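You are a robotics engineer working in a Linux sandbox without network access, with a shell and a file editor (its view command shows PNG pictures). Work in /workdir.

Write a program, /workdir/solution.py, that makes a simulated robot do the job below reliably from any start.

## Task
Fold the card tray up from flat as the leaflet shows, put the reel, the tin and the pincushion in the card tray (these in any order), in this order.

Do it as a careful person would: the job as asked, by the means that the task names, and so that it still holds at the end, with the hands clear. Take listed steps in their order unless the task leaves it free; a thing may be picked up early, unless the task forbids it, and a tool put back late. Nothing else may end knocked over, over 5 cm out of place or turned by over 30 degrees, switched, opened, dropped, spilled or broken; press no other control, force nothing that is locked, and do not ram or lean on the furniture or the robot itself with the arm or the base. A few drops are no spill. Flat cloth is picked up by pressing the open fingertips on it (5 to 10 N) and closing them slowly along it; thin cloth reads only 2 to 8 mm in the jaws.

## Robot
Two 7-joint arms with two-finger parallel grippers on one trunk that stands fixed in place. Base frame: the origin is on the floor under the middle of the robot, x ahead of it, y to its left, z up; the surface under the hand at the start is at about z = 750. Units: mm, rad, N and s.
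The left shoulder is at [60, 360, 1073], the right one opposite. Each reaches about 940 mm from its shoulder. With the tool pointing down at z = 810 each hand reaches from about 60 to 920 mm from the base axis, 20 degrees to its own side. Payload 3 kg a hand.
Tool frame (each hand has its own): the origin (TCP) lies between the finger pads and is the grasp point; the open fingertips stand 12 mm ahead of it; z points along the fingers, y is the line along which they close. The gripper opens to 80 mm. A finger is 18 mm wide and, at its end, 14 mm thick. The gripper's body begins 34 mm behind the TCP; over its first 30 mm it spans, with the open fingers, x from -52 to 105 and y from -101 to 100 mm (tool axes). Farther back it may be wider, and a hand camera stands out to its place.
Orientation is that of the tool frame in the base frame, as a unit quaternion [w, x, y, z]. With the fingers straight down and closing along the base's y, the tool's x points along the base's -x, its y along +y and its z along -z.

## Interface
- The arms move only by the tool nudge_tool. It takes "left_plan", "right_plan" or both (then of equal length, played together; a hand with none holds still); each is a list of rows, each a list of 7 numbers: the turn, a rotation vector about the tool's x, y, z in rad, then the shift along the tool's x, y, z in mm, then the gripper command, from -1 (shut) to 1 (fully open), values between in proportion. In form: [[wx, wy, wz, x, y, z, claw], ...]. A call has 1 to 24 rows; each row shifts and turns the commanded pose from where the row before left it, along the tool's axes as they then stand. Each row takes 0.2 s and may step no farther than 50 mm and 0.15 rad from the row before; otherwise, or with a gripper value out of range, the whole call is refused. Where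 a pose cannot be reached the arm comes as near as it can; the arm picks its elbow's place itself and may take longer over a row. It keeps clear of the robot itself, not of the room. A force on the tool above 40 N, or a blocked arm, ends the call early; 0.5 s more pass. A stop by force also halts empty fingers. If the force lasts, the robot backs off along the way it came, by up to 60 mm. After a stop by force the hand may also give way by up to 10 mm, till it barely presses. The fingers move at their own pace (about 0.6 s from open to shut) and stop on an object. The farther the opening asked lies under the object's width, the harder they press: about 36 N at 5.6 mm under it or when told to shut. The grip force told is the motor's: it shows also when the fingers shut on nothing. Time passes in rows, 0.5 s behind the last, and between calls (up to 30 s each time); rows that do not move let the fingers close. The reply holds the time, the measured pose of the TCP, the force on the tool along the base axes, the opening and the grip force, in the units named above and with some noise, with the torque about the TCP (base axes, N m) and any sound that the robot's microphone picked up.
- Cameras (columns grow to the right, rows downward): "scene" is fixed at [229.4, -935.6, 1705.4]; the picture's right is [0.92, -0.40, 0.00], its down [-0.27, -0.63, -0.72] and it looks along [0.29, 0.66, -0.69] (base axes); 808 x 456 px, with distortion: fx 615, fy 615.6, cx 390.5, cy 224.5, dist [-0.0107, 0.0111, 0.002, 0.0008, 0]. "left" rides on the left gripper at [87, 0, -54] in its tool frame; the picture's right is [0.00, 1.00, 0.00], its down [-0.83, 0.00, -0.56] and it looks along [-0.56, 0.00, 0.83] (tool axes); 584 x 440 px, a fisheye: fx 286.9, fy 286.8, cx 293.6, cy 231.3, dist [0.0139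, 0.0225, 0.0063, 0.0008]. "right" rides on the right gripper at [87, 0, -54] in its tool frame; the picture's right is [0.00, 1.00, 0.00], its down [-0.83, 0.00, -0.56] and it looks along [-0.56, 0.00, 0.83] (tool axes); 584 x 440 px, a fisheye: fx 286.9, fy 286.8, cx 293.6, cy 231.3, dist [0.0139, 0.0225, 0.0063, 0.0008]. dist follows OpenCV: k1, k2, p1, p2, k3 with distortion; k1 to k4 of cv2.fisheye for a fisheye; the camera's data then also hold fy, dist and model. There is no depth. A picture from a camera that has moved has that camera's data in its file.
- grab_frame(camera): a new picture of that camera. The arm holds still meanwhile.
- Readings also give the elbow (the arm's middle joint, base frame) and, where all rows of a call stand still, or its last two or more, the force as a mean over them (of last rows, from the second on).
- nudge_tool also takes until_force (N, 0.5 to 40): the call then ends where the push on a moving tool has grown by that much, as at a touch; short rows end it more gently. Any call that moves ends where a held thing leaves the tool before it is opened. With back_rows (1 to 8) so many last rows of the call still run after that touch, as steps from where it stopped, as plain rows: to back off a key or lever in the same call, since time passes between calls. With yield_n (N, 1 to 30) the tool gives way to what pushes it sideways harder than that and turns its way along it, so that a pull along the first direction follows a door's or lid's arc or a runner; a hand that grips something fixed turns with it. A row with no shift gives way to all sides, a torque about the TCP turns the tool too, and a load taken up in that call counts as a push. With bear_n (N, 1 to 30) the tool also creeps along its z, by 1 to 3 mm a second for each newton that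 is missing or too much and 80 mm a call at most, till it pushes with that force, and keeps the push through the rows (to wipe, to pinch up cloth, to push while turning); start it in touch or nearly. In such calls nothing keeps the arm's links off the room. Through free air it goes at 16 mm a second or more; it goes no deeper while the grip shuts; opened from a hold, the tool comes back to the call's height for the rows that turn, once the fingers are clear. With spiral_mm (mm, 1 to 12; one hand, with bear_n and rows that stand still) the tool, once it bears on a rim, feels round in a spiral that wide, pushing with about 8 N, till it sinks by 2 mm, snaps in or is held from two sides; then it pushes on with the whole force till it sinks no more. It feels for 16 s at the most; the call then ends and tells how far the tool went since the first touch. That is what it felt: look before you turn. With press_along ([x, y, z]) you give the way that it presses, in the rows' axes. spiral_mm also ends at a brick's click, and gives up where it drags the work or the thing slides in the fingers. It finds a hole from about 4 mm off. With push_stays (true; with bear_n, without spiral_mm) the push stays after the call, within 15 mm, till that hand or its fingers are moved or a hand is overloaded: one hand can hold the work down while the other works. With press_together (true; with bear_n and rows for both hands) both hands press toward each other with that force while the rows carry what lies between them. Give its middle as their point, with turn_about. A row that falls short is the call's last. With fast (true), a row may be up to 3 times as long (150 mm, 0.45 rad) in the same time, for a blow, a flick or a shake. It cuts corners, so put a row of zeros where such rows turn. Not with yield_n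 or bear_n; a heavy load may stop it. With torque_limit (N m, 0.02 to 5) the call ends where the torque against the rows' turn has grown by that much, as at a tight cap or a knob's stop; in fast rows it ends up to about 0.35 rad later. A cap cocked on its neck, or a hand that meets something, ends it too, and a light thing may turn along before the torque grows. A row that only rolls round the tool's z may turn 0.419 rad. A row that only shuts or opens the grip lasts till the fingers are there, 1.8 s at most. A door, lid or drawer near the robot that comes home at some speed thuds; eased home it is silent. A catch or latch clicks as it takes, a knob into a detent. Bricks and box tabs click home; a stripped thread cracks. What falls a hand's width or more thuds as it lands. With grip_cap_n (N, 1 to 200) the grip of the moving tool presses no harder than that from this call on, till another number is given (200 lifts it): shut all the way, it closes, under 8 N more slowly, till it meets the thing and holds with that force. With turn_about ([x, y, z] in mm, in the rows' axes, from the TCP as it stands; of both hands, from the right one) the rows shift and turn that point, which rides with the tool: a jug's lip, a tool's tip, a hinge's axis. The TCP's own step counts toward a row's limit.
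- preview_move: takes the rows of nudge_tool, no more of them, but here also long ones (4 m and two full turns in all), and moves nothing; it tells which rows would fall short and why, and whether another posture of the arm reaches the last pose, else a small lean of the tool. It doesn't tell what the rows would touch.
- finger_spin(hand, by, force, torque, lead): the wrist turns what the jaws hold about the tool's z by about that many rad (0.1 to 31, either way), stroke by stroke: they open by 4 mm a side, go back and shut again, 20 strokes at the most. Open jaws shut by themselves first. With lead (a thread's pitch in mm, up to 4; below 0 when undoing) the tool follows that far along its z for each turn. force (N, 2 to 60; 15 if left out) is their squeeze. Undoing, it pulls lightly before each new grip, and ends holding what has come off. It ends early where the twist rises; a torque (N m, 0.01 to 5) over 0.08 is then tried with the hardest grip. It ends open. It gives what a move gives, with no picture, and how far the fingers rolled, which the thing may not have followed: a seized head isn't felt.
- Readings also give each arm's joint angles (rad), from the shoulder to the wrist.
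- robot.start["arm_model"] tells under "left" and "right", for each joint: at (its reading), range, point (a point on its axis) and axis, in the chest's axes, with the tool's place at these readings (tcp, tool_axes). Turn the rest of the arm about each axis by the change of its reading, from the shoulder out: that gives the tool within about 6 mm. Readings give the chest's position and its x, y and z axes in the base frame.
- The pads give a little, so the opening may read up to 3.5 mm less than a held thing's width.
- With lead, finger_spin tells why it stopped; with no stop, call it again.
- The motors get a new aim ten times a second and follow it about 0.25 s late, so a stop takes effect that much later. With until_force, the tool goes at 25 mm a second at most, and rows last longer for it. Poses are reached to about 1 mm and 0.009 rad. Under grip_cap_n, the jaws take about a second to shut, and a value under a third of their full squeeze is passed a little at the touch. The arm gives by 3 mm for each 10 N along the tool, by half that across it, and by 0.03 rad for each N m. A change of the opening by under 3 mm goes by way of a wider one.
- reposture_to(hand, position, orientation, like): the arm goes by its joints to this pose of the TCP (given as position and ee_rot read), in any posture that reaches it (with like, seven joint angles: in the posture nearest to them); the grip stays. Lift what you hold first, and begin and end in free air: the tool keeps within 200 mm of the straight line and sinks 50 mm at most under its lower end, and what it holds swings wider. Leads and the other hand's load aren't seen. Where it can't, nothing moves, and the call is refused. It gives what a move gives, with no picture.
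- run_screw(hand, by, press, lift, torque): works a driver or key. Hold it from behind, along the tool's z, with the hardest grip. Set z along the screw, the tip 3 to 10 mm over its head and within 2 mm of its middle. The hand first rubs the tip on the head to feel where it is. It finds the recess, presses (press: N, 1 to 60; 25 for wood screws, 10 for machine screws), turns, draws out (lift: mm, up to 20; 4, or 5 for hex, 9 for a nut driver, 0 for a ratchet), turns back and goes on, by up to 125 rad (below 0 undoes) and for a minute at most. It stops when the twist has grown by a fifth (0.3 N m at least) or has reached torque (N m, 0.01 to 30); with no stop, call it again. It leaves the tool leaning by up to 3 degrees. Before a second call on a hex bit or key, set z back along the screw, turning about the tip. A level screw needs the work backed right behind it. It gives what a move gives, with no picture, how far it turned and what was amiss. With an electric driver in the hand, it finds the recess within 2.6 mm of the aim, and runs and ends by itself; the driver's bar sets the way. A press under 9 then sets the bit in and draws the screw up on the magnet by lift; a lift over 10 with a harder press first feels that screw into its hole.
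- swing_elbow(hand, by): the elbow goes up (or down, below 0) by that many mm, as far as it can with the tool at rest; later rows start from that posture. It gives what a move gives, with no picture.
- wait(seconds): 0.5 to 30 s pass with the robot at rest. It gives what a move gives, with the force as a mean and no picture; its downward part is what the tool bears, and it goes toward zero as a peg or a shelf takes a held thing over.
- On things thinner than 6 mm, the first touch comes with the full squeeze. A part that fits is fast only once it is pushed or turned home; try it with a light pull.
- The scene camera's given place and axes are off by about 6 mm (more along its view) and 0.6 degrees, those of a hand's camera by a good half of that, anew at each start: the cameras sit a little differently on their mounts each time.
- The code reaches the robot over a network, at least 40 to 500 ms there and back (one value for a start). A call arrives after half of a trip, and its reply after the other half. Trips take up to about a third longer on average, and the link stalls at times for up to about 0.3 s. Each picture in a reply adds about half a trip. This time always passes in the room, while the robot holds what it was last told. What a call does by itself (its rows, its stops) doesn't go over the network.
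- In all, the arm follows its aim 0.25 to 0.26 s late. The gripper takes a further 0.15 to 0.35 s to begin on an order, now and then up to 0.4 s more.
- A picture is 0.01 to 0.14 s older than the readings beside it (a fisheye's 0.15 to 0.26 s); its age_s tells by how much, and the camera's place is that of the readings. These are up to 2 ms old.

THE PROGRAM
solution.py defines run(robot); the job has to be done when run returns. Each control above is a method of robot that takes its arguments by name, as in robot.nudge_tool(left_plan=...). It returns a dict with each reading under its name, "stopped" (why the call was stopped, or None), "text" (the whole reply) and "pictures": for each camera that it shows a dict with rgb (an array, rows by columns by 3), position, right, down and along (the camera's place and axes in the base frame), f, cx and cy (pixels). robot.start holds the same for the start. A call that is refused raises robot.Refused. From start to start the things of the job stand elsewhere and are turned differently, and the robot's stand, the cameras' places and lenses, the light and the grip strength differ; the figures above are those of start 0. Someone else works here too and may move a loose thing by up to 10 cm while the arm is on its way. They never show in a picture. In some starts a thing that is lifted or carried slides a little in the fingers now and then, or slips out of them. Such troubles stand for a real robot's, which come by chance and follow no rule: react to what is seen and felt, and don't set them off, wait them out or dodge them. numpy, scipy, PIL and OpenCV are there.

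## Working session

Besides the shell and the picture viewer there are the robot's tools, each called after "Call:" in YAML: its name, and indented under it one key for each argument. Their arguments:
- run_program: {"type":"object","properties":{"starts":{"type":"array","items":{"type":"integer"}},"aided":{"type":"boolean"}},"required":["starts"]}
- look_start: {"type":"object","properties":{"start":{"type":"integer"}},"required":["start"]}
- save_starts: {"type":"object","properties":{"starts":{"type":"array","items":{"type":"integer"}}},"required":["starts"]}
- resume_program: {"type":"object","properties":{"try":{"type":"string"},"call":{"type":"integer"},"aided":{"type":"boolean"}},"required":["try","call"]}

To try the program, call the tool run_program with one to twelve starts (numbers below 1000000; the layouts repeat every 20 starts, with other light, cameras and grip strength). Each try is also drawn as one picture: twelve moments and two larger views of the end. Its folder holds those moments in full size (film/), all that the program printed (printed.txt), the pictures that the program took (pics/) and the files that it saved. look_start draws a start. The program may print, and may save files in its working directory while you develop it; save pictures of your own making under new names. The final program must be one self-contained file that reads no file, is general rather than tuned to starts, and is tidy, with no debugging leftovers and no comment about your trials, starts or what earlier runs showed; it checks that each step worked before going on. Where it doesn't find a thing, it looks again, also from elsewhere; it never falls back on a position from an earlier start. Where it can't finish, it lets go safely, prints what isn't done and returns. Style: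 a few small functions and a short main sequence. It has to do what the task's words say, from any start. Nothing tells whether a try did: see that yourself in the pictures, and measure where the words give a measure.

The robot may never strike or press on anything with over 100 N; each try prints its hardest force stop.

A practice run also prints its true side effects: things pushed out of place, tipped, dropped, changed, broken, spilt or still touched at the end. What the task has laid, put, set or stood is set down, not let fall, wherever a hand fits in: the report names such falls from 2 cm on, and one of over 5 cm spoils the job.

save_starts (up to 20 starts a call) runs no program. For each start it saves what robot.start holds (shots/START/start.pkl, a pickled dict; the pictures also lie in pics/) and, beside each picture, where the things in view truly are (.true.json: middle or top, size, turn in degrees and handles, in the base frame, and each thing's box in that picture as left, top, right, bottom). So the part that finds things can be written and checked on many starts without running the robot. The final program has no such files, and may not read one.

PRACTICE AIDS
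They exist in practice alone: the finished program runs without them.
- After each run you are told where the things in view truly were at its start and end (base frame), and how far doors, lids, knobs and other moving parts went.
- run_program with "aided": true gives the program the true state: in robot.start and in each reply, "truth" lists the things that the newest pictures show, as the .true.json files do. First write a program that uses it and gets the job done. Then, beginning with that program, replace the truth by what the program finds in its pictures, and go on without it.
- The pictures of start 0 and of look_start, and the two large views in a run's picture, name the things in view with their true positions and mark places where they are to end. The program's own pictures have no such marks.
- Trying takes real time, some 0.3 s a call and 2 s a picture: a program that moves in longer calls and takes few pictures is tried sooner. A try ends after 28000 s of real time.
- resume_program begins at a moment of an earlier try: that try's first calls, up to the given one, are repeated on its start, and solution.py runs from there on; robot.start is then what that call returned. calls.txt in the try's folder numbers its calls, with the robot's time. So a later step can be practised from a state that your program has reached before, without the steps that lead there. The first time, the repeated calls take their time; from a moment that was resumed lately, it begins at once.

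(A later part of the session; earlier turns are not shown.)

```bash
cd /workdir; ls runs/043_start0 | grep -v shot_ ; L=$(find runs/043_start0 -name log.txt); grep -E "=====|FIT|CHEAT|TROUBLE|LOOK .*=" $L | cut -c1-170
```

```text
calls.txt
film
film.png
log.txt
pics
printed.txt
solution.py
===== get_bearings [] t 0.0 {}
   FIT 15 [559.3 -30.1] 79.4 [44 29 29 47]  err [-2.6  2.3] 1.4
   FIT 15 [559.9 -32.8] 78.5 [54 43 36 33]  err [-5.1  1.1] 0.5
   FIT 15 [561.7 -30.9] 78.4 [86 48 38 58]  err [-2.9 -0.3] 0.4
   FIT 15 [561.5 -31.1] 78.2 [53 41 45 54]  err [-3.1 -0.1] 0.2
===== slide_blank [] t 21.8 {'reel': array([ 582., -408.]), 'tin': array([ 496., -374.]), 'pincushion': array([594., 280.])} [550.   0.] 55
   FIT 15 [560.9 -30.9] 78.4 [55 41 39 36]  err [-3.1  0.5] 0.4
   FIT 15 [552.3 -17.2] 61.1 [ 6 53 38 22]  err [-2.7  0.4] -1.9
   CHEAT
   TROUBLE the blank has not come along
   FIT 15 [552.1 -17.3] 63.4 [47 44 42 44]  err [-2.9  0.7] 0.4
   FIT 15 [549.8 -12.7] 56.4 [34 39 47 47]  err [-2.1 -3.5] 0.4
===== crease_walls [] t 76.5 {'reel': array([ 582., -408.]), 'tin': array([ 496., -374.]), 'pincushion': array([594., 280.])}
   FIT 15 [549.6 -12.9] 56.5 [38 35 45 44]  err [-2.4 -3.5] 0.5
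===== crease_walls [] t 103.2 {'reel': array([ 582., -408.]), 'tin': array([ 496., -374.]), 'pincushion': array([594., 280.])}
66 LOOK left BW=6 FW=11
   FIT 15 [543.2  -9.4] 56.6 [41 37 49 44]  err [-1.6 -0.1] -0.4
===== bend_wall ['left', False] t 132.5 {'reel': array([ 582., -408.]), 'tin': array([ 496., -374.]), 'pincushion': array([594., 280.])}
79 LOOK left BW=18 FW=25
   FIT 15 [540.5  -7.5] 56.8 [53 42 40 41]  err [-2.9 -3.7] -0.2
===== bend_wall ['right', True] t 166.4 {'reel': array([ 582., -408.]), 'tin': array([ 496., -374.]), 'pincushion': array([594., 280.])}
93 LOOK left BW=76 FW=25
   FIT 15 [547.4 -11.9] 57.1 [44 40 43 44]  err [-2.  -4.1] 0.1
===== fold_ears ['left'] t 199.8 {'reel': array([ 582., -408.]), 'tin': array([ 496., -374.]), 'pincushion': array([594., 280.])}
107 LOOK left BW=76 FW=76
   FIT 15 [545.5 -10.4] 57.5 [42 36 46 44]  err [-1.5 -3.9] 0.5
===== fold_ears ['right'] t 248.9 {'reel': array([ 582., -408.]), 'tin': array([ 496., -374.]), 'pincushion': array([594., 280.])}
127 LOOK left BW=71 FW=76 RBE=80 RFE=83 RWT=1
   FIT 15 [547.4 -12.3] 57.1 [43 18 37 47]  err [-2.3 -4.3] 0.1
   CHEAT
===== close_end ['left'] t 295.9 {'reel': array([ 582., -408.]), 'tin': array([ 496., -374.]), 'pincushion': array([594., 280.])}
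147 LOOK left BW=76 FW=71 LBE=83 LFE=80 RBE=80 RFE=83 RWT=1
   FIT 15 [549.3 -11.9] 56.4 [24 30 53 60]  err [-2.  -4.1] -0.6
===== close_end ['right'] t 393.4 {'reel': array([ 582., -408.]), 'tin': array([ 496., -374.]), 'pincushion': array([594., 280.])}
202 LOOK left BW=85 FW=85 LBE=82 LFE=74 RBE=89 RFE=89 RIW=91 ROW=89 RWT=88
   FIT 15 [552.8 -12.9] 57.5 [86 18 14 12 11  6]  err [-0.9 -3.9] -0.5
   CHEAT
===== put_in ['reel'] t 480.6 {'reel': array([ 582., -408.]), 'tin': array([ 496., -374.]), 'pincushion': array([594., 280.])}
247 LOOK left BW=90 FW=85 LBE=89 LFE=89 LIW=92 LOW=89 LWT=86 RBE=89? RFE=89 RIW=91 ROW=89 RWT=88
   FIT 15 [558.5 -14.8] 57.6 [21  0 16  0]  err [ 0.5 -9.7] -0.4
   CHEAT
250 LOOK right BW=90 FW=85 LBE=89 LFE=89 LIW=92 LOW=89 LWT=86 RBE=89? RFE=89 RIW=91 ROW=89 RWT=88
253 LOOK right BW=90 FW=85 LBE=89 LFE=89 LIW=92 LOW=89 LWT=86 RBE=89 RFE=89? RIW=91 ROW=89 RWT=88
266 LOOK right BW=90 FW=85 LBE=89 LFE=89 LIW=92 LOW=89 LWT=86 RBE=89 RFE=89? RIW=91 ROW=89 RWT=88
===== put_in ['tin'] t 520.6 {'reel': array([547.5, -10.5]), 'tin': array([ 496., -374.]), 'pincushion': array([594., 280.])}
269 LOOK left BW=90 FW=85 LBE=89 LFE=89 LIW=92 LOW=89 LWT=86 RBE=89 RFE=89? RIW=91 ROW=89 RWT=88
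   FIT 15 [554.4  -9.8] 57.9 [11 17  0 11]  err [ 2.5 -3.6] -0.1
   CHEAT
272 LOOK right BW=90 FW=85 LBE=89? LFE=89 LIW=92 LOW=89 LWT=86 RBE=89 RFE=89 RIW=91 ROW=89 RWT=88
275 LOOK right BW=90 FW=85 LBE=89 LFE=89 LIW=92 LOW=89 LWT=86 RBE=89 RFE=89? RIW=91 ROW=89 RWT=88
288 LOOK right BW=90 FW=85 LBE=89 LFE=89 LIW=92 LOW=89 LWT=86 RBE=89? RFE=89 RIW=91 ROW=89 RWT=88
===== put_in ['pincushion'] t 557.0 {'reel': array([547.5, -10.5]), 'tin': array([517.8, -58.2]), 'pincushion': array([594., 280.])}
291 LOOK left BW=90 FW=85 LBE=89? LFE=89 LIW=92 LOW=89 LWT=86 RBE=89 RFE=89 RIW=91 ROW=89 RWT=88
   FIT 15 [555.2  -9.4] 57.6 [11 16  0 10]  err [ 3.3 -4.1] -0.4
   CHEAT
294 LOOK left BW=90 FW=85? LBE=89 LFE=89 LIW=92 LOW=89 LWT=86 RBE=89 RFE=89 RIW=91 ROW=89 RWT=88
297 LOOK left BW=90 FW=85 LBE=89? LFE=89 LIW=92 LOW=89 LWT=86 RBE=89 RFE=89 RIW=91 ROW=89 RWT=88
   TROUBLE the pincushion is not in the jaws
305 LOOK left BW=90 FW=85 LBE=89? LFE=89 LIW=92 LOW=89 LWT=86 RBE=89 RFE=89 RIW=91 ROW=89 RWT=88
   FIT 15 [555.2  -9.4] 57.6 [10 18  0 12]  err [ 3.3 -4.1] -0.4
   CHEAT
308 LOOK left BW=90 FW=85? LBE=89 LFE=89 LIW=92 LOW=89 LWT=86 RBE=89 RFE=89 RIW=91 ROW=89 RWT=88
311 LOOK left BW=90 FW=85? LBE=89 LFE=89 LIW=92 LOW=89 LWT=86 RBE=89 RFE=89 RIW=91 ROW=89 RWT=88
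314 LOOK left BW=90 FW=85 LBE=89? LFE=89 LIW=92 LOW=89 LWT=86 RBE=89 RFE=89 RIW=91 ROW=89 RWT=88
327 LOOK left BW=90 FW=85 LBE=89? LFE=89 LIW=92 LOW=89 LWT=86 RBE=89 RFE=89 RIW=91 ROW=89 RWT=88
```

View /workdir/runs/043_start0/film.png

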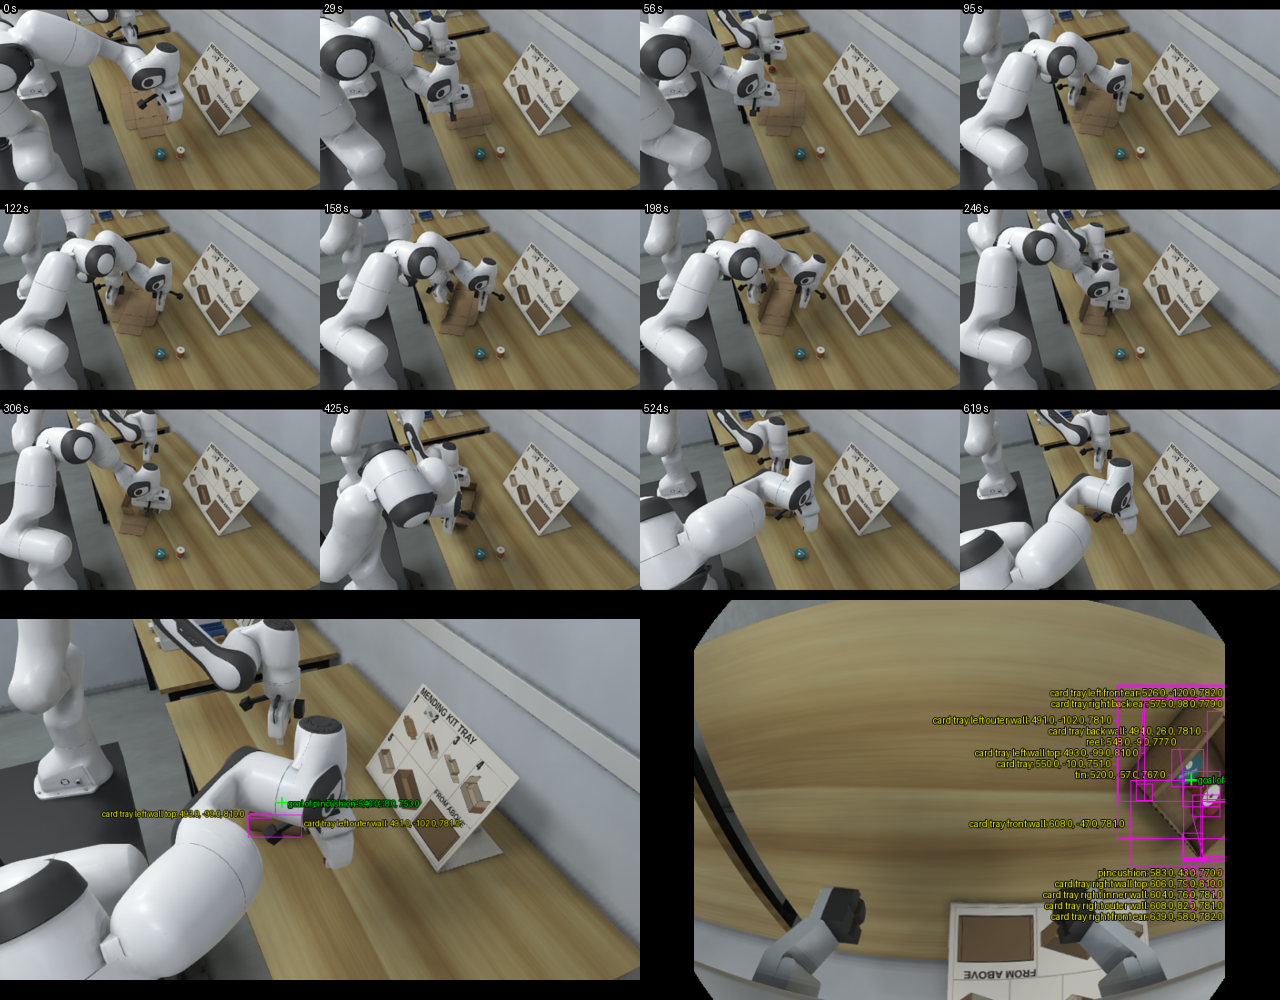

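```bash
cd /workdir && ls src dev runs | head -120 && wc -l src/* && cat dev/b.sh
```

```text
dev:
b.sh
cam.py
e1.py
e2.py
e3.py
e4.py
e5.py
e6.py
e7.py
e8.py
e9.py
head.sh
lib.py
mk.sh
ops.py
ops2.py
ops2_ok.py
t1.py
top.py

runs:
002_start0
003_start0
004_start0
005_start0
006_start0
007_start0
008_start0
009_start0
010_start0
011_start0
012_start0
013_start0
014_start0
015_start0
016_start0
017_start0
018_start0
019_start0
020_start0
021_start0
022_start0
023_start0
024_start0
025_start0
026_start0
027_start0
028_start0
029_start0
030_start0
031_start0
032_start0
033_start0
034_start0
035_start0
036_start0
037_start0
038_start0
039_start0
040_start0
041_start0
042_start0
043_start0

src:
a_base.py
b_see.py
c_fold.py
d_things.py
z_dbg.py
  259 src/a_base.py
  227 src/b_see.py
  245 src/c_fold.py
  192 src/d_things.py
   50 src/z_dbg.py
  973 total
#!/bin/bash
# b.sh [dbg [extra]] : build solution.py
cd /workdir/src; cat a_base.py b_see.py c_fold.py d_things.py > ../solution.py
if [ "$1" = dbg ]; then cat z_dbg.py >> ../solution.py; [ -n "$2" ] && echo -e "$2" >> ../solution.py; fi
python3 -c "compile(open('/workdir/solution.py').read(),'s','exec')"
```

```bash
cd /workdir && cat src/a_base.py src/b_see.py
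```

```text
"""Fold the card tray from its flat blank, then put the reel, the tin and the pincushion in it.

Lengths are mm and angles degrees. Places on the tray are given as (u, v, z): u runs along it
to the robot's left, v across it towards the robot, and z up from the table.
"""
import itertools
import re

import cv2
import numpy as np
from scipy import ndimage
from scipy.spatial.transform import Rotation

HANDS = ("left", "right")
SIDE = {"left": 1, "right": -1}
OTHER = {"left": "right", "right": "left"}
UP = np.array([0.0, 0.0, 1.0])
STAY = [(None, None, None)]  # a way point is (position, axes, opening); None keeps what is

TABLE = 750.0
TIP = 12.3         # from the TCP to the fingertips
FINGER = 13.5      # thickness of a fingertip
VIEW = 200         # height of the TCP for a close look

CARD = 2.8         # thickness of the card
END = 108.0        # u of the end walls' hinges
EAR = 105.0        # u of the ears' hinges
EDGE = 66.5        # v of the long walls' hinges
WALL = 58.5        # height of a wall

# name: radius, height, height of the TCP in the grasp, u of its place in the tray
THINGS = {"reel": (17, 48, 34, 0), "tin": (25, 28, 28, -58), "pincushion": (24, 34, 28, 58)}


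class Trouble(Exception):
    """A step has not gone as it should."""


def expect(condition, otherwise):
    if not condition:
        raise Trouble(otherwise)


# ---------------------------------------------------------------- geometry

def sin(angle):
    return np.sin(np.radians(angle))


def cos(angle):
    return np.cos(np.radians(angle))


def turn(axis, angle):
    return Rotation.from_rotvec(np.radians(angle) * axis).as_matrix()


def bearing(vector):
    return np.degrees(np.arctan2(vector[1], vector[0]))


def apart(a, b):
    return np.hypot(a[0] - b[0], a[1] - b[1])


def facing(heading, lean=0):
    """Tool axes with the fingers down and the camera towards heading; the top leans that way."""
    out = np.array([cos(heading), sin(heading), 0.0])
    return turn(np.cross(UP, out), lean) @ np.column_stack([out, np.cross(out, UP), -UP])


def shoulder(hand):
    return np.array([60.0, 360.0 * SIDE[hand], TABLE])


def within_reach(hand, point, reach):
    """The point on the table, drawn towards the hand's shoulder if it is farther off than reach."""
    return shoulder(hand) + (point - shoulder(hand)) * min(1, reach / apart(point, shoulder(hand)))


class Frame:
    """A place and a turn on the table, as those of the tray."""

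    def __init__(self, centre, yaw=0.0):
        self.centre, self.yaw = np.array([centre[0], centre[1], TABLE]), yaw % 180
        self.axes = turn(UP, self.yaw)
        self.u, self.v = self.axes[:, 0], self.axes[:, 1]
        # Each hand works on the end at its own side and on the long wall that faces its side.
        self.near, self.far = ("right", "left") if self.yaw > 90 else ("left", "right")
        self.wall = {self.near: 1, self.far: -1}

    def at(self, u, v, z):
        return self.centre + np.stack(np.broadcast_arrays(u, v, z), -1) @ self.axes.T

    def local(self, point):
        return (point - self.centre) @ self.axes

    def along(self, hand, lean=0):
        """Tool axes with jaws that close along the tray."""
        return facing(self.yaw + 90 * self.wall[hand], lean)

    def across(self, hand, lean=0):
        """Tool axes with jaws that close across the tray."""
        return facing(self.yaw + 90 - 90 * SIDE[hand], lean)

    def route(self, goal):
        """Frames in small steps from this one to the goal."""
        count = int(max(apart(goal.centre, self.centre) / 20, abs(goal.yaw - self.yaw) / 5)) + 2
        return [Frame(self.centre + k * (goal.centre - self.centre), self.yaw + k * (goal.yaw - self.yaw))
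                for k in np.linspace(0, 1, count)]


# ---------------------------------------------------------------- arms

class Arms:
    """Moves the hands to poses in the base frame, keeping track of what they were told."""

    def __init__(self, robot):
        self.robot, self.reply = robot, robot.start
        self.aim = {h: (self.position(h), self.axes(h), min(self.width(h), 80.0)) for h in HANDS}
        self.unsure = set()   # hands whose aim is only an estimate, after a push
        self.holder = None    # the hand that keeps the tray down, and its force
        self.heard = ""

    def position(self, hand):
        return np.array(self.reply[hand + "_position"], float)

    def axes(self, hand):
        return Rotation.from_quat(np.roll(self.reply[hand + "_ee_rot"], -1)).as_matrix()

    def width(self, hand):
        return self.reply[hand + "_grip_width"]

    def force(self, hand):
        return np.array(self.reply[hand + "_contact_force"], float)

    def shifted(self, hand, shift, opening=None):
        return self.aim[hand][0] + shift, None, opening

    def settle(self, hand):
        self.aim[hand] = (self.position(hand), self.axes(hand), self.aim[hand][2])

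    def split(self, paths, step):
        """One pose a row for each hand; the hands pass their way points together."""
        poses = {h: [self.aim[h]] for h in paths}
        for points in itertools.zip_longest(*paths.values(), fillvalue=STAY[0]):
            legs = {}
            for hand, point in zip(paths, points):
                start = poses[hand][-1]
                goal = [old if new is None else new for old, new in zip(start, point)]
                legs[hand] = (start, goal[0] - start[0],
                              Rotation.from_matrix(start[1].T @ goal[1]).as_rotvec(), goal[2] - start[2])
            rows = int(max(max(np.linalg.norm(shift) / step, np.linalg.norm(spin) / 0.14)
                           for _, shift, spin, _ in legs.values()) - 1e-6) + 1
            for hand, (start, shift, spin, widen) in legs.items():
                notches = max(1, min(rows, int(abs(widen) / 3.2)))  # the jaws take no steps under 3 mm
                poses[hand] += [(start[0] + k * shift, start[1] @ Rotation.from_rotvec(k * spin).as_matrix(),
                                 start[2] + widen * round(k * notches) / notches)
                                for k in np.arange(1, rows + 1) / rows]
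        return {h: p[1:] for h, p in poses.items()}

    def row(self, hand, pose):
        position, axes, _ = self.aim[hand]
        self.aim[hand] = pose
        spin = Rotation.from_matrix(axes.T @ pose[1]).as_rotvec()
        return [float(x) for x in (*spin, *(axes.T @ (pose[0] - position)), np.clip(pose[2] / 40 - 1, -1, 1))]

    def track(self, hand, options):
        """Bring the hand's aim up to date after a call."""
        position, axes, opening = self.aim[hand]
        if "bear_n" in options:
            way = axes @ np.array(options.get("press_along", UP))
            if options.get("press_together"):
                way = self.position(OTHER[hand]) - self.position(hand)
            way = way / np.linalg.norm(way)
            give = 0.15 * (1 + abs(way @ axes[:, 2])) * self.force(hand)
            self.aim[hand] = (position + way * (way @ (self.position(hand) - give - position)), axes, opening)
            self.unsure.add(hand)
        elif np.linalg.norm(self.force(hand)) < 2.2:
            if hand in self.unsure:
                self.settle(hand)
                self.unsure.discard(hand)
            elif np.linalg.norm(self.position(hand) - position) > 2.8:
                self.aim[hand] = (self.position(hand), axes, opening)

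    def send(self, poses, options):
        """Play up to 24 rows. Returns why they were stopped, or None."""
        for hand in HANDS:
            if hand not in poses and np.linalg.norm(self.force(hand)) > 2.2:
                self.settle(hand)
                self.unsure.add(hand)
        plans = {h + "_plan": [self.row(h, pose) for pose in rows] for h, rows in poses.items()}
        self.reply = self.robot.nudge_tool(**plans, **options)
        self.heard += " ".join(re.findall(r"heard:.*", self.reply["text"]))
        short = [float(mm) for mm in re.findall(r"short by ([\d.]+) mm", self.reply["text"])]
        for hand in poses:
            if self.reply["stopped"] or short:
                self.settle(hand)
                self.unsure.add(hand)
            else:
                self.track(hand, options)
        expect(max(short, default=0) < 5, "a pose is out of reach")
        return self.reply["stopped"]

    def move(self, paths, step=35, resume=0, **options):
        """Take the hands through their way points; after a stop, go on up to `resume` times.

        Returns True where a touch (until_force) ended the move.
        """
        poses = self.split(paths, step)
        for first in range(0, len(next(iter(poses.values()))), 24):
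            why = self.send({h: p[first:first + 24] for h, p in poses.items()}, options)
            if why and "as much as was asked" in why:
                return True
            if why:
                expect(resume > 0, why)
                if self.holder and "force" in why:
                    self.keep_down(*self.holder)
                done = first + int((re.findall(r"row (\d+)", why) or [1])[0]) - 1
                return self.move({h: p[done:] for h, p in poses.items()}, step, resume - 1, **options)
        return False

    def go(self, hand, *points, **options):
        return self.move({hand: list(points)}, **options)

    def both(self, path, **options):
        return self.move({h: path(h) for h in HANDS}, **options)

    def lower(self, paths):
        """Go down where nothing should be in the way."""
        expect(not self.move(paths, step=5, until_force=8), "something is in the way of the fingers")

    def keep_down(self, hand, force):
        self.holder = None
        self.go(hand, *STAY * 4, resume=1, bear_n=force, push_stays=True)
        self.holder = (hand, force)

    def rise(self, hands=HANDS, height=140):
        self.move({h: [self.shifted(h, UP * max(0, TABLE + height - self.aim[h][0][2]))] for h in hands}, resume=2)

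    def travel(self, goals):
        """Rise, then go through the air to a pose for each hand, turning the way that the wrists allow."""
        def heading(hand, axes):
            least = -45 * SIDE[hand]
            return (bearing(axes[:, 0]) - least) % 360 + least

        if min(self.aim[h][0][2] for h in goals) < TABLE + 125:
            self.rise(goals)
        self.move({h: [((self.aim[h][0] + goal[0]) / 2,
                        facing((heading(h, self.aim[h][1]) + heading(h, goal[1])) / 2), None), goal]
                   for h, goal in goals.items()}, step=45)

    def let_go(self):
        """Open whatever is gripped and take both hands up."""
        self.holder = None
        self.both(lambda h: [(None, None, min(80, self.width(h) + 20) if self.width(h) > 1.5 else None)],
                  resume=2, grip_cap_n=200)
        self.rise()


# ---------------------------------------------------------------- pictures

class Picture:
    """A hand camera's picture as brightness, redness and blueness, each against the table's wood."""

    def __init__(self, data, shift=0.0, wood=None):
        self.data, self.position = data, np.array(data["position"]) + shift
        self.axes = np.column_stack([data["right"], data["down"], data["along"]])
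        rgb = np.asarray(data["rgb"], np.float32)
        red, green, blue = np.log(cv2.GaussianBlur(rgb, (0, 0), 0.8) + 4).transpose(2, 0, 1)
        self.tone = np.dstack([green, red - green, blue - green])[:int(0.7 * len(rgb))]  # fingers cut off
        yellowish = self.tone[self.tone[..., 2] < -0.15]
        expect(len(yellowish) > 1000, "the table is not in view")
        self.wood = np.median(yellowish, 0)
        if wood is not None:
            self.wood[1:] = wood[1:]
        self.tone = self.tone - self.wood

    def at(self, points):
        """The tones at a two-dimensional array of points; not a number where they are out of view."""
        x, y, z = np.moveaxis((points - self.position) @ self.axes, -1, 0)
        off = np.hypot(x, y) + 1e-9
        angle = np.arctan2(off, z)
        scale = angle * np.polyval([*self.data["dist"][::-1], 1], angle ** 2) / off
        column = np.where(angle < 1.05, self.data["cx"] + self.data["f"] * x * scale, -9)
        row = self.data["cy"] + self.data["fy"] * y * scale
        return cv2.remap(self.tone, column.astype(np.float32), row.astype(np.float32), cv2.INTER_LINEAR,
                         borderValue=(np.nan,) * 3)


def grid(x_range, y_range, step, height=0.0):
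    x, y = np.meshgrid(np.arange(*x_range, step), np.arange(*y_range, step), indexing="ij")
    return np.dstack([x, y, np.full(x.shape, TABLE + height)])


def ramp(value, zero, one):
    return np.nan_to_num(np.clip((value - zero) / (one - zero), 0, 1)).astype(np.float32)


def disc_mean(image, inner, outer):
    span = np.arange(-int(outer), int(outer) + 1)
    radius = np.hypot(*np.meshgrid(span, span))
    kernel = ((radius >= inner) & (radius <= outer)).astype(np.float32)
    return cv2.filter2D(image, -1, kernel / kernel.sum())


def largest(mask):
    parts, count = ndimage.label(ndimage.binary_opening(mask))
    return parts == (1 + np.argmax(np.bincount(parts.ravel())[1:]) if count else -1)


def hull(mask):
    filled = np.zeros(mask.shape, np.uint8)
    if mask.any():
        cv2.fillConvexPoly(filled, cv2.convexHull(cv2.findNonZero(mask.astype(np.uint8))), 1)
    return filled > 0


def spot_thing(picture, name, points, step):
    """For each point of a level grid, how well the top of the named thing fits there (up to 1)."""
    radius, height = (21, 28) if name == "pincushion" else THINGS[name][:2]
    bright, red, blue = np.moveaxis(picture.at(points + UP * height), -1, 0)
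    if name == "reel":
        colour = ramp(blue, 0.15, 0.25) * ramp(bright, -0.1, 0.15) * ramp(abs(red + 0.1), 0.25, 0.15)
    elif name == "tin":
        colour = ramp(red, -0.2, -0.4)
    else:
        colour = ramp(red, 0.25, 0.45) * ramp(blue, 0.05, 0.2)
    around = np.where(np.isnan(red), 0.5, colour).astype(np.float32)
    return disc_mean(colour, 0, radius / step) - 1.5 * disc_mean(around, (radius + 1) / step, (radius + 9) / step)


class Table:
    """A map of the table's top, with the leaflet that stands on it."""
    STEP = 4.0

    def __init__(self, pictures):
        self.points = grid((200, 1100), (-800, 800), self.STEP)
        views = [p.at(self.points)[..., 2] for p in pictures]
        self.blue = np.fmin.reduce(views)
        self.top = ndimage.binary_fill_holes(largest(self.blue < 0.21))
        behind = self.points[..., 0] - np.percentile(self.points[self.top][:, 0], 1)
        within = (behind > 200) & (behind < 640) & ndimage.binary_erosion(self.top.sum(0) > 50, iterations=8)
        covered = [hull(largest(within & (blue > 0.21))) | np.isnan(blue) for blue in views]
        leaflet = np.all(covered, 0) & ~np.isnan(self.blue) | (behind > 640)
        self.top &= ~leaflet
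        self.maps = {"top": self.depth(self.top), "leaflet": -self.depth(leaflet)}

    def depth(self, region):
        return self.STEP * (ndimage.distance_transform_edt(region) - ndimage.distance_transform_edt(~region))

    def room(self, kind, points):
        """How far the points lie inside the "top", or outside the "leaflet"."""
        cells = (np.atleast_2d(points)[:, :2] - self.points[0, 0, :2]) / self.STEP
        return ndimage.map_coordinates(self.maps[kind], cells.T, order=1, mode="nearest")

    def find_blank(self):
        """Where the flat blank fits best: the card is a little bluer than the wood around it."""
        quarter = np.array([(231, 0), (231, 62), (166, 67), (166, 108), (141, 121), (105, 125), (0, 125)])
        outline = np.vstack([quarter, quarter[::-1] * (-1, 1), -quarter, quarter[::-1] * (1, -1)])
        card = np.where(self.top & (self.blue < 0.21), np.clip(self.blue, -0.03, 0.13), 0).astype(np.float32)
        fits = []
        for yaw in range(0, 180, 2):
            corners = outline @ turn(UP, yaw)[:2, :2].T / self.STEP + 66
            shape = cv2.fillPoly(np.zeros((133, 133), np.uint8), [corners[:, ::-1].round().astype(np.int32)], 1)
            inner = shape - cv2.erode(shape, np.ones((13, 13), np.uint8))
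            outer = cv2.dilate(shape, np.ones((13, 13), np.uint8)) - shape
            kernel = (shape / shape.sum() + inner / inner.sum() - 2.0 * outer / outer.sum()).astype(np.float32)
            fit = cv2.filter2D(card, -1, kernel, borderType=cv2.BORDER_CONSTANT)
            fits.append((fit.max(), yaw, fit.argmax()))
        fit, yaw, cell = max(fits)
        expect(fit > 0.06, "the blank is not in view")
        return Frame(self.points.reshape(-1, 3)[cell], yaw)


def line(start, end, beside):
    """Marks for a dark line on the tray: points on it, each with a point on either side."""
    points = np.linspace(start, end, 8)
    return np.stack([points, points + beside, points - np.array(beside)], 1)


def darkness(picture, marks):
    """For each set of marks in the base frame, how far each mark lies on a dark line (0 to 1)."""
    bright = picture.at(marks.reshape(len(marks), -1, 3))[..., 0].reshape(marks.shape[:-1])
    return ramp(np.minimum(bright[..., 1], bright[..., 2]) - bright[..., 0], 0, 0.8)


def fit_marks(picture, guess, marks, reach):
    """The frame within reach of the guess in which the marks fit the picture best."""
    for span, step, swing, tick in ((reach, 2.5, 4 + reach / 8, 1.5), (3, 0.4, 1.5, 0.25)):
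        shifts = grid((-span, span + 0.1), (-span, span + 0.1), step, -TABLE).reshape(-1, 3)
        fits = []
        for yaw in guess.yaw + np.arange(-swing, swing + 0.01, tick):
            placed = Frame(guess.centre, yaw).at(*np.moveaxis(marks, -1, 0))
            fit = darkness(picture, placed + shifts[:, None, None]).mean(1)
            fits.append((fit.max(), yaw, fit.argmax()))
        _, yaw, best = max(fits)
        guess = Frame(guess.centre + shifts[best], yaw)
    return guess, darkness(picture, guess.at(*np.moveaxis(marks, -1, 0))[None]).reshape(-1, 8).mean(1)


class Scene:
    """What the robot knows of the table, the tray and the things, and how it finds out."""

    def __init__(self, arms):
        self.arms, self.wood = arms, {}
        self.error = {h: np.zeros(3) for h in HANDS}  # of each camera's place, in tool axes
        self.table = self.tray = self.picture = None
        self.things, self.packed, self.closed = {}, [], []

    def grab(self, hand):
        self.arms.go(hand, *STAY)
        data = self.arms.robot.grab_frame(camera=hand)["pictures"][hand]
        self.picture = Picture(data, self.arms.axes(hand) @ self.error[hand], self.wood.get(hand))
        self.wood.setdefault(hand, self.picture.wood)
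        return self.picture

    def survey(self, x=450, y=260):
        """Look over the whole table from high up; map it and note the things that show."""
        self.arms.travel({h: (np.array([x, SIDE[h] * y, TABLE + 440]), facing(180), 80) for h in HANDS})
        pictures = [self.grab(h) for h in HANDS]
        self.table = self.table or Table(pictures)
        points = grid((200, 1100), (-800, 800), 2.0)
        on_table = self.table.room("top", points.reshape(-1, 3)).reshape(points.shape[:2]) > -10
        for name in THINGS:
            fit = np.max([spot_thing(p, name, points, 2.0) for p in pictures], 0) * on_table
            self.things.pop(name, None)
            if fit.max() > 0.55:
                self.things[name] = points.reshape(-1, 3)[fit.argmax()]

    def make_way(self, hand, point):
        """The goal, if one is needed, that takes the other hand out of this hand's way."""
        other = OTHER[hand]
        if SIDE[other] * (self.arms.aim[other][0][1] - point[1]) > 320:
            return {}
        return {other: (np.array([min(point[0], 500), point[1] + SIDE[other] * 350, TABLE + 230]), facing(180), None)}

    def look(self, hand, point, heading):
        """A close picture, with the hand above the point."""
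        point = within_reach(hand, point, 740)
        self.arms.travel({hand: (point + UP * VIEW, facing(heading), 80), **self.make_way(hand, point)})
        return self.grab(hand)

    def marks(self):
        """The dark lines that show on the tray: the slots at its open ends and, later, its rim."""
        lines = [line((SIDE[h] * 102.5, v * 21, CARD), (SIDE[h] * 102.5, v * 49, CARD), (5, 0, 0))
                 for h in HANDS if h not in self.closed for v in (1, -1)]
        if self.closed:
            lines += [line((u * 10, v * 68, 60), (u * 100, v * 68, 60), (0, 4, 0)) for u in (1, -1) for v in (1, -1)]
        return np.vstack(lines)

    def locate_tray(self, hand=None, twist=0):
        """Find the tray anew, looking again from where it seems to be until the two agree."""
        hand = hand or self.tray.near
        for reach in (15, 130, 130, 130):
            guess = self.tray
            picture = self.look(hand, guess.centre, guess.yaw + 90 - SIDE[hand] * twist)
            self.tray, fits = fit_marks(picture, guess, self.marks(), reach)
            if fits.min() > 0.2 and apart(self.tray.centre, guess.centre) < 25:
                return self.tray
        raise Trouble("the tray is not found")

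    def calibrate(self, hand):
        """Two looks at the blank, a quarter turn apart, tell how far the hand's camera is off."""
        seen = [(self.locate_tray(hand, twist).centre[:2], self.arms.axes(hand)[:2, :2]) for twist in (90, 0)]
        error = np.linalg.solve(seen[0][1] - seen[1][1], seen[1][0] - seen[0][0])
        expect(np.linalg.norm(error) < 15, "the blank has moved between two looks")
        self.error[hand][:2] += error

    def locate_thing(self, name, hand, heading=180):
        """Find the named thing from close by; if it is gone, from farther off and from elsewhere."""
        for stand in (None, (450, 260), (560, 400), (380, 180)):
            if stand:
                self.survey(*stand)
            for _ in range(2 if name in self.things else 0):
                guess = self.things[name]
                picture = self.look(hand, guess, heading)
                points = guess + grid((-140, 140), (-140, 140), 1.0, -TABLE)
                fit = spot_thing(picture, name, points, 1.0)
                if fit.max() < 0.55:
                    break
                self.things[name] = points[fit > fit.max() - 0.02].mean(0)
                if apart(self.things[name], guess) < 40:
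                    return self.things[name]
        raise Trouble(f"the {name} is not found")
```

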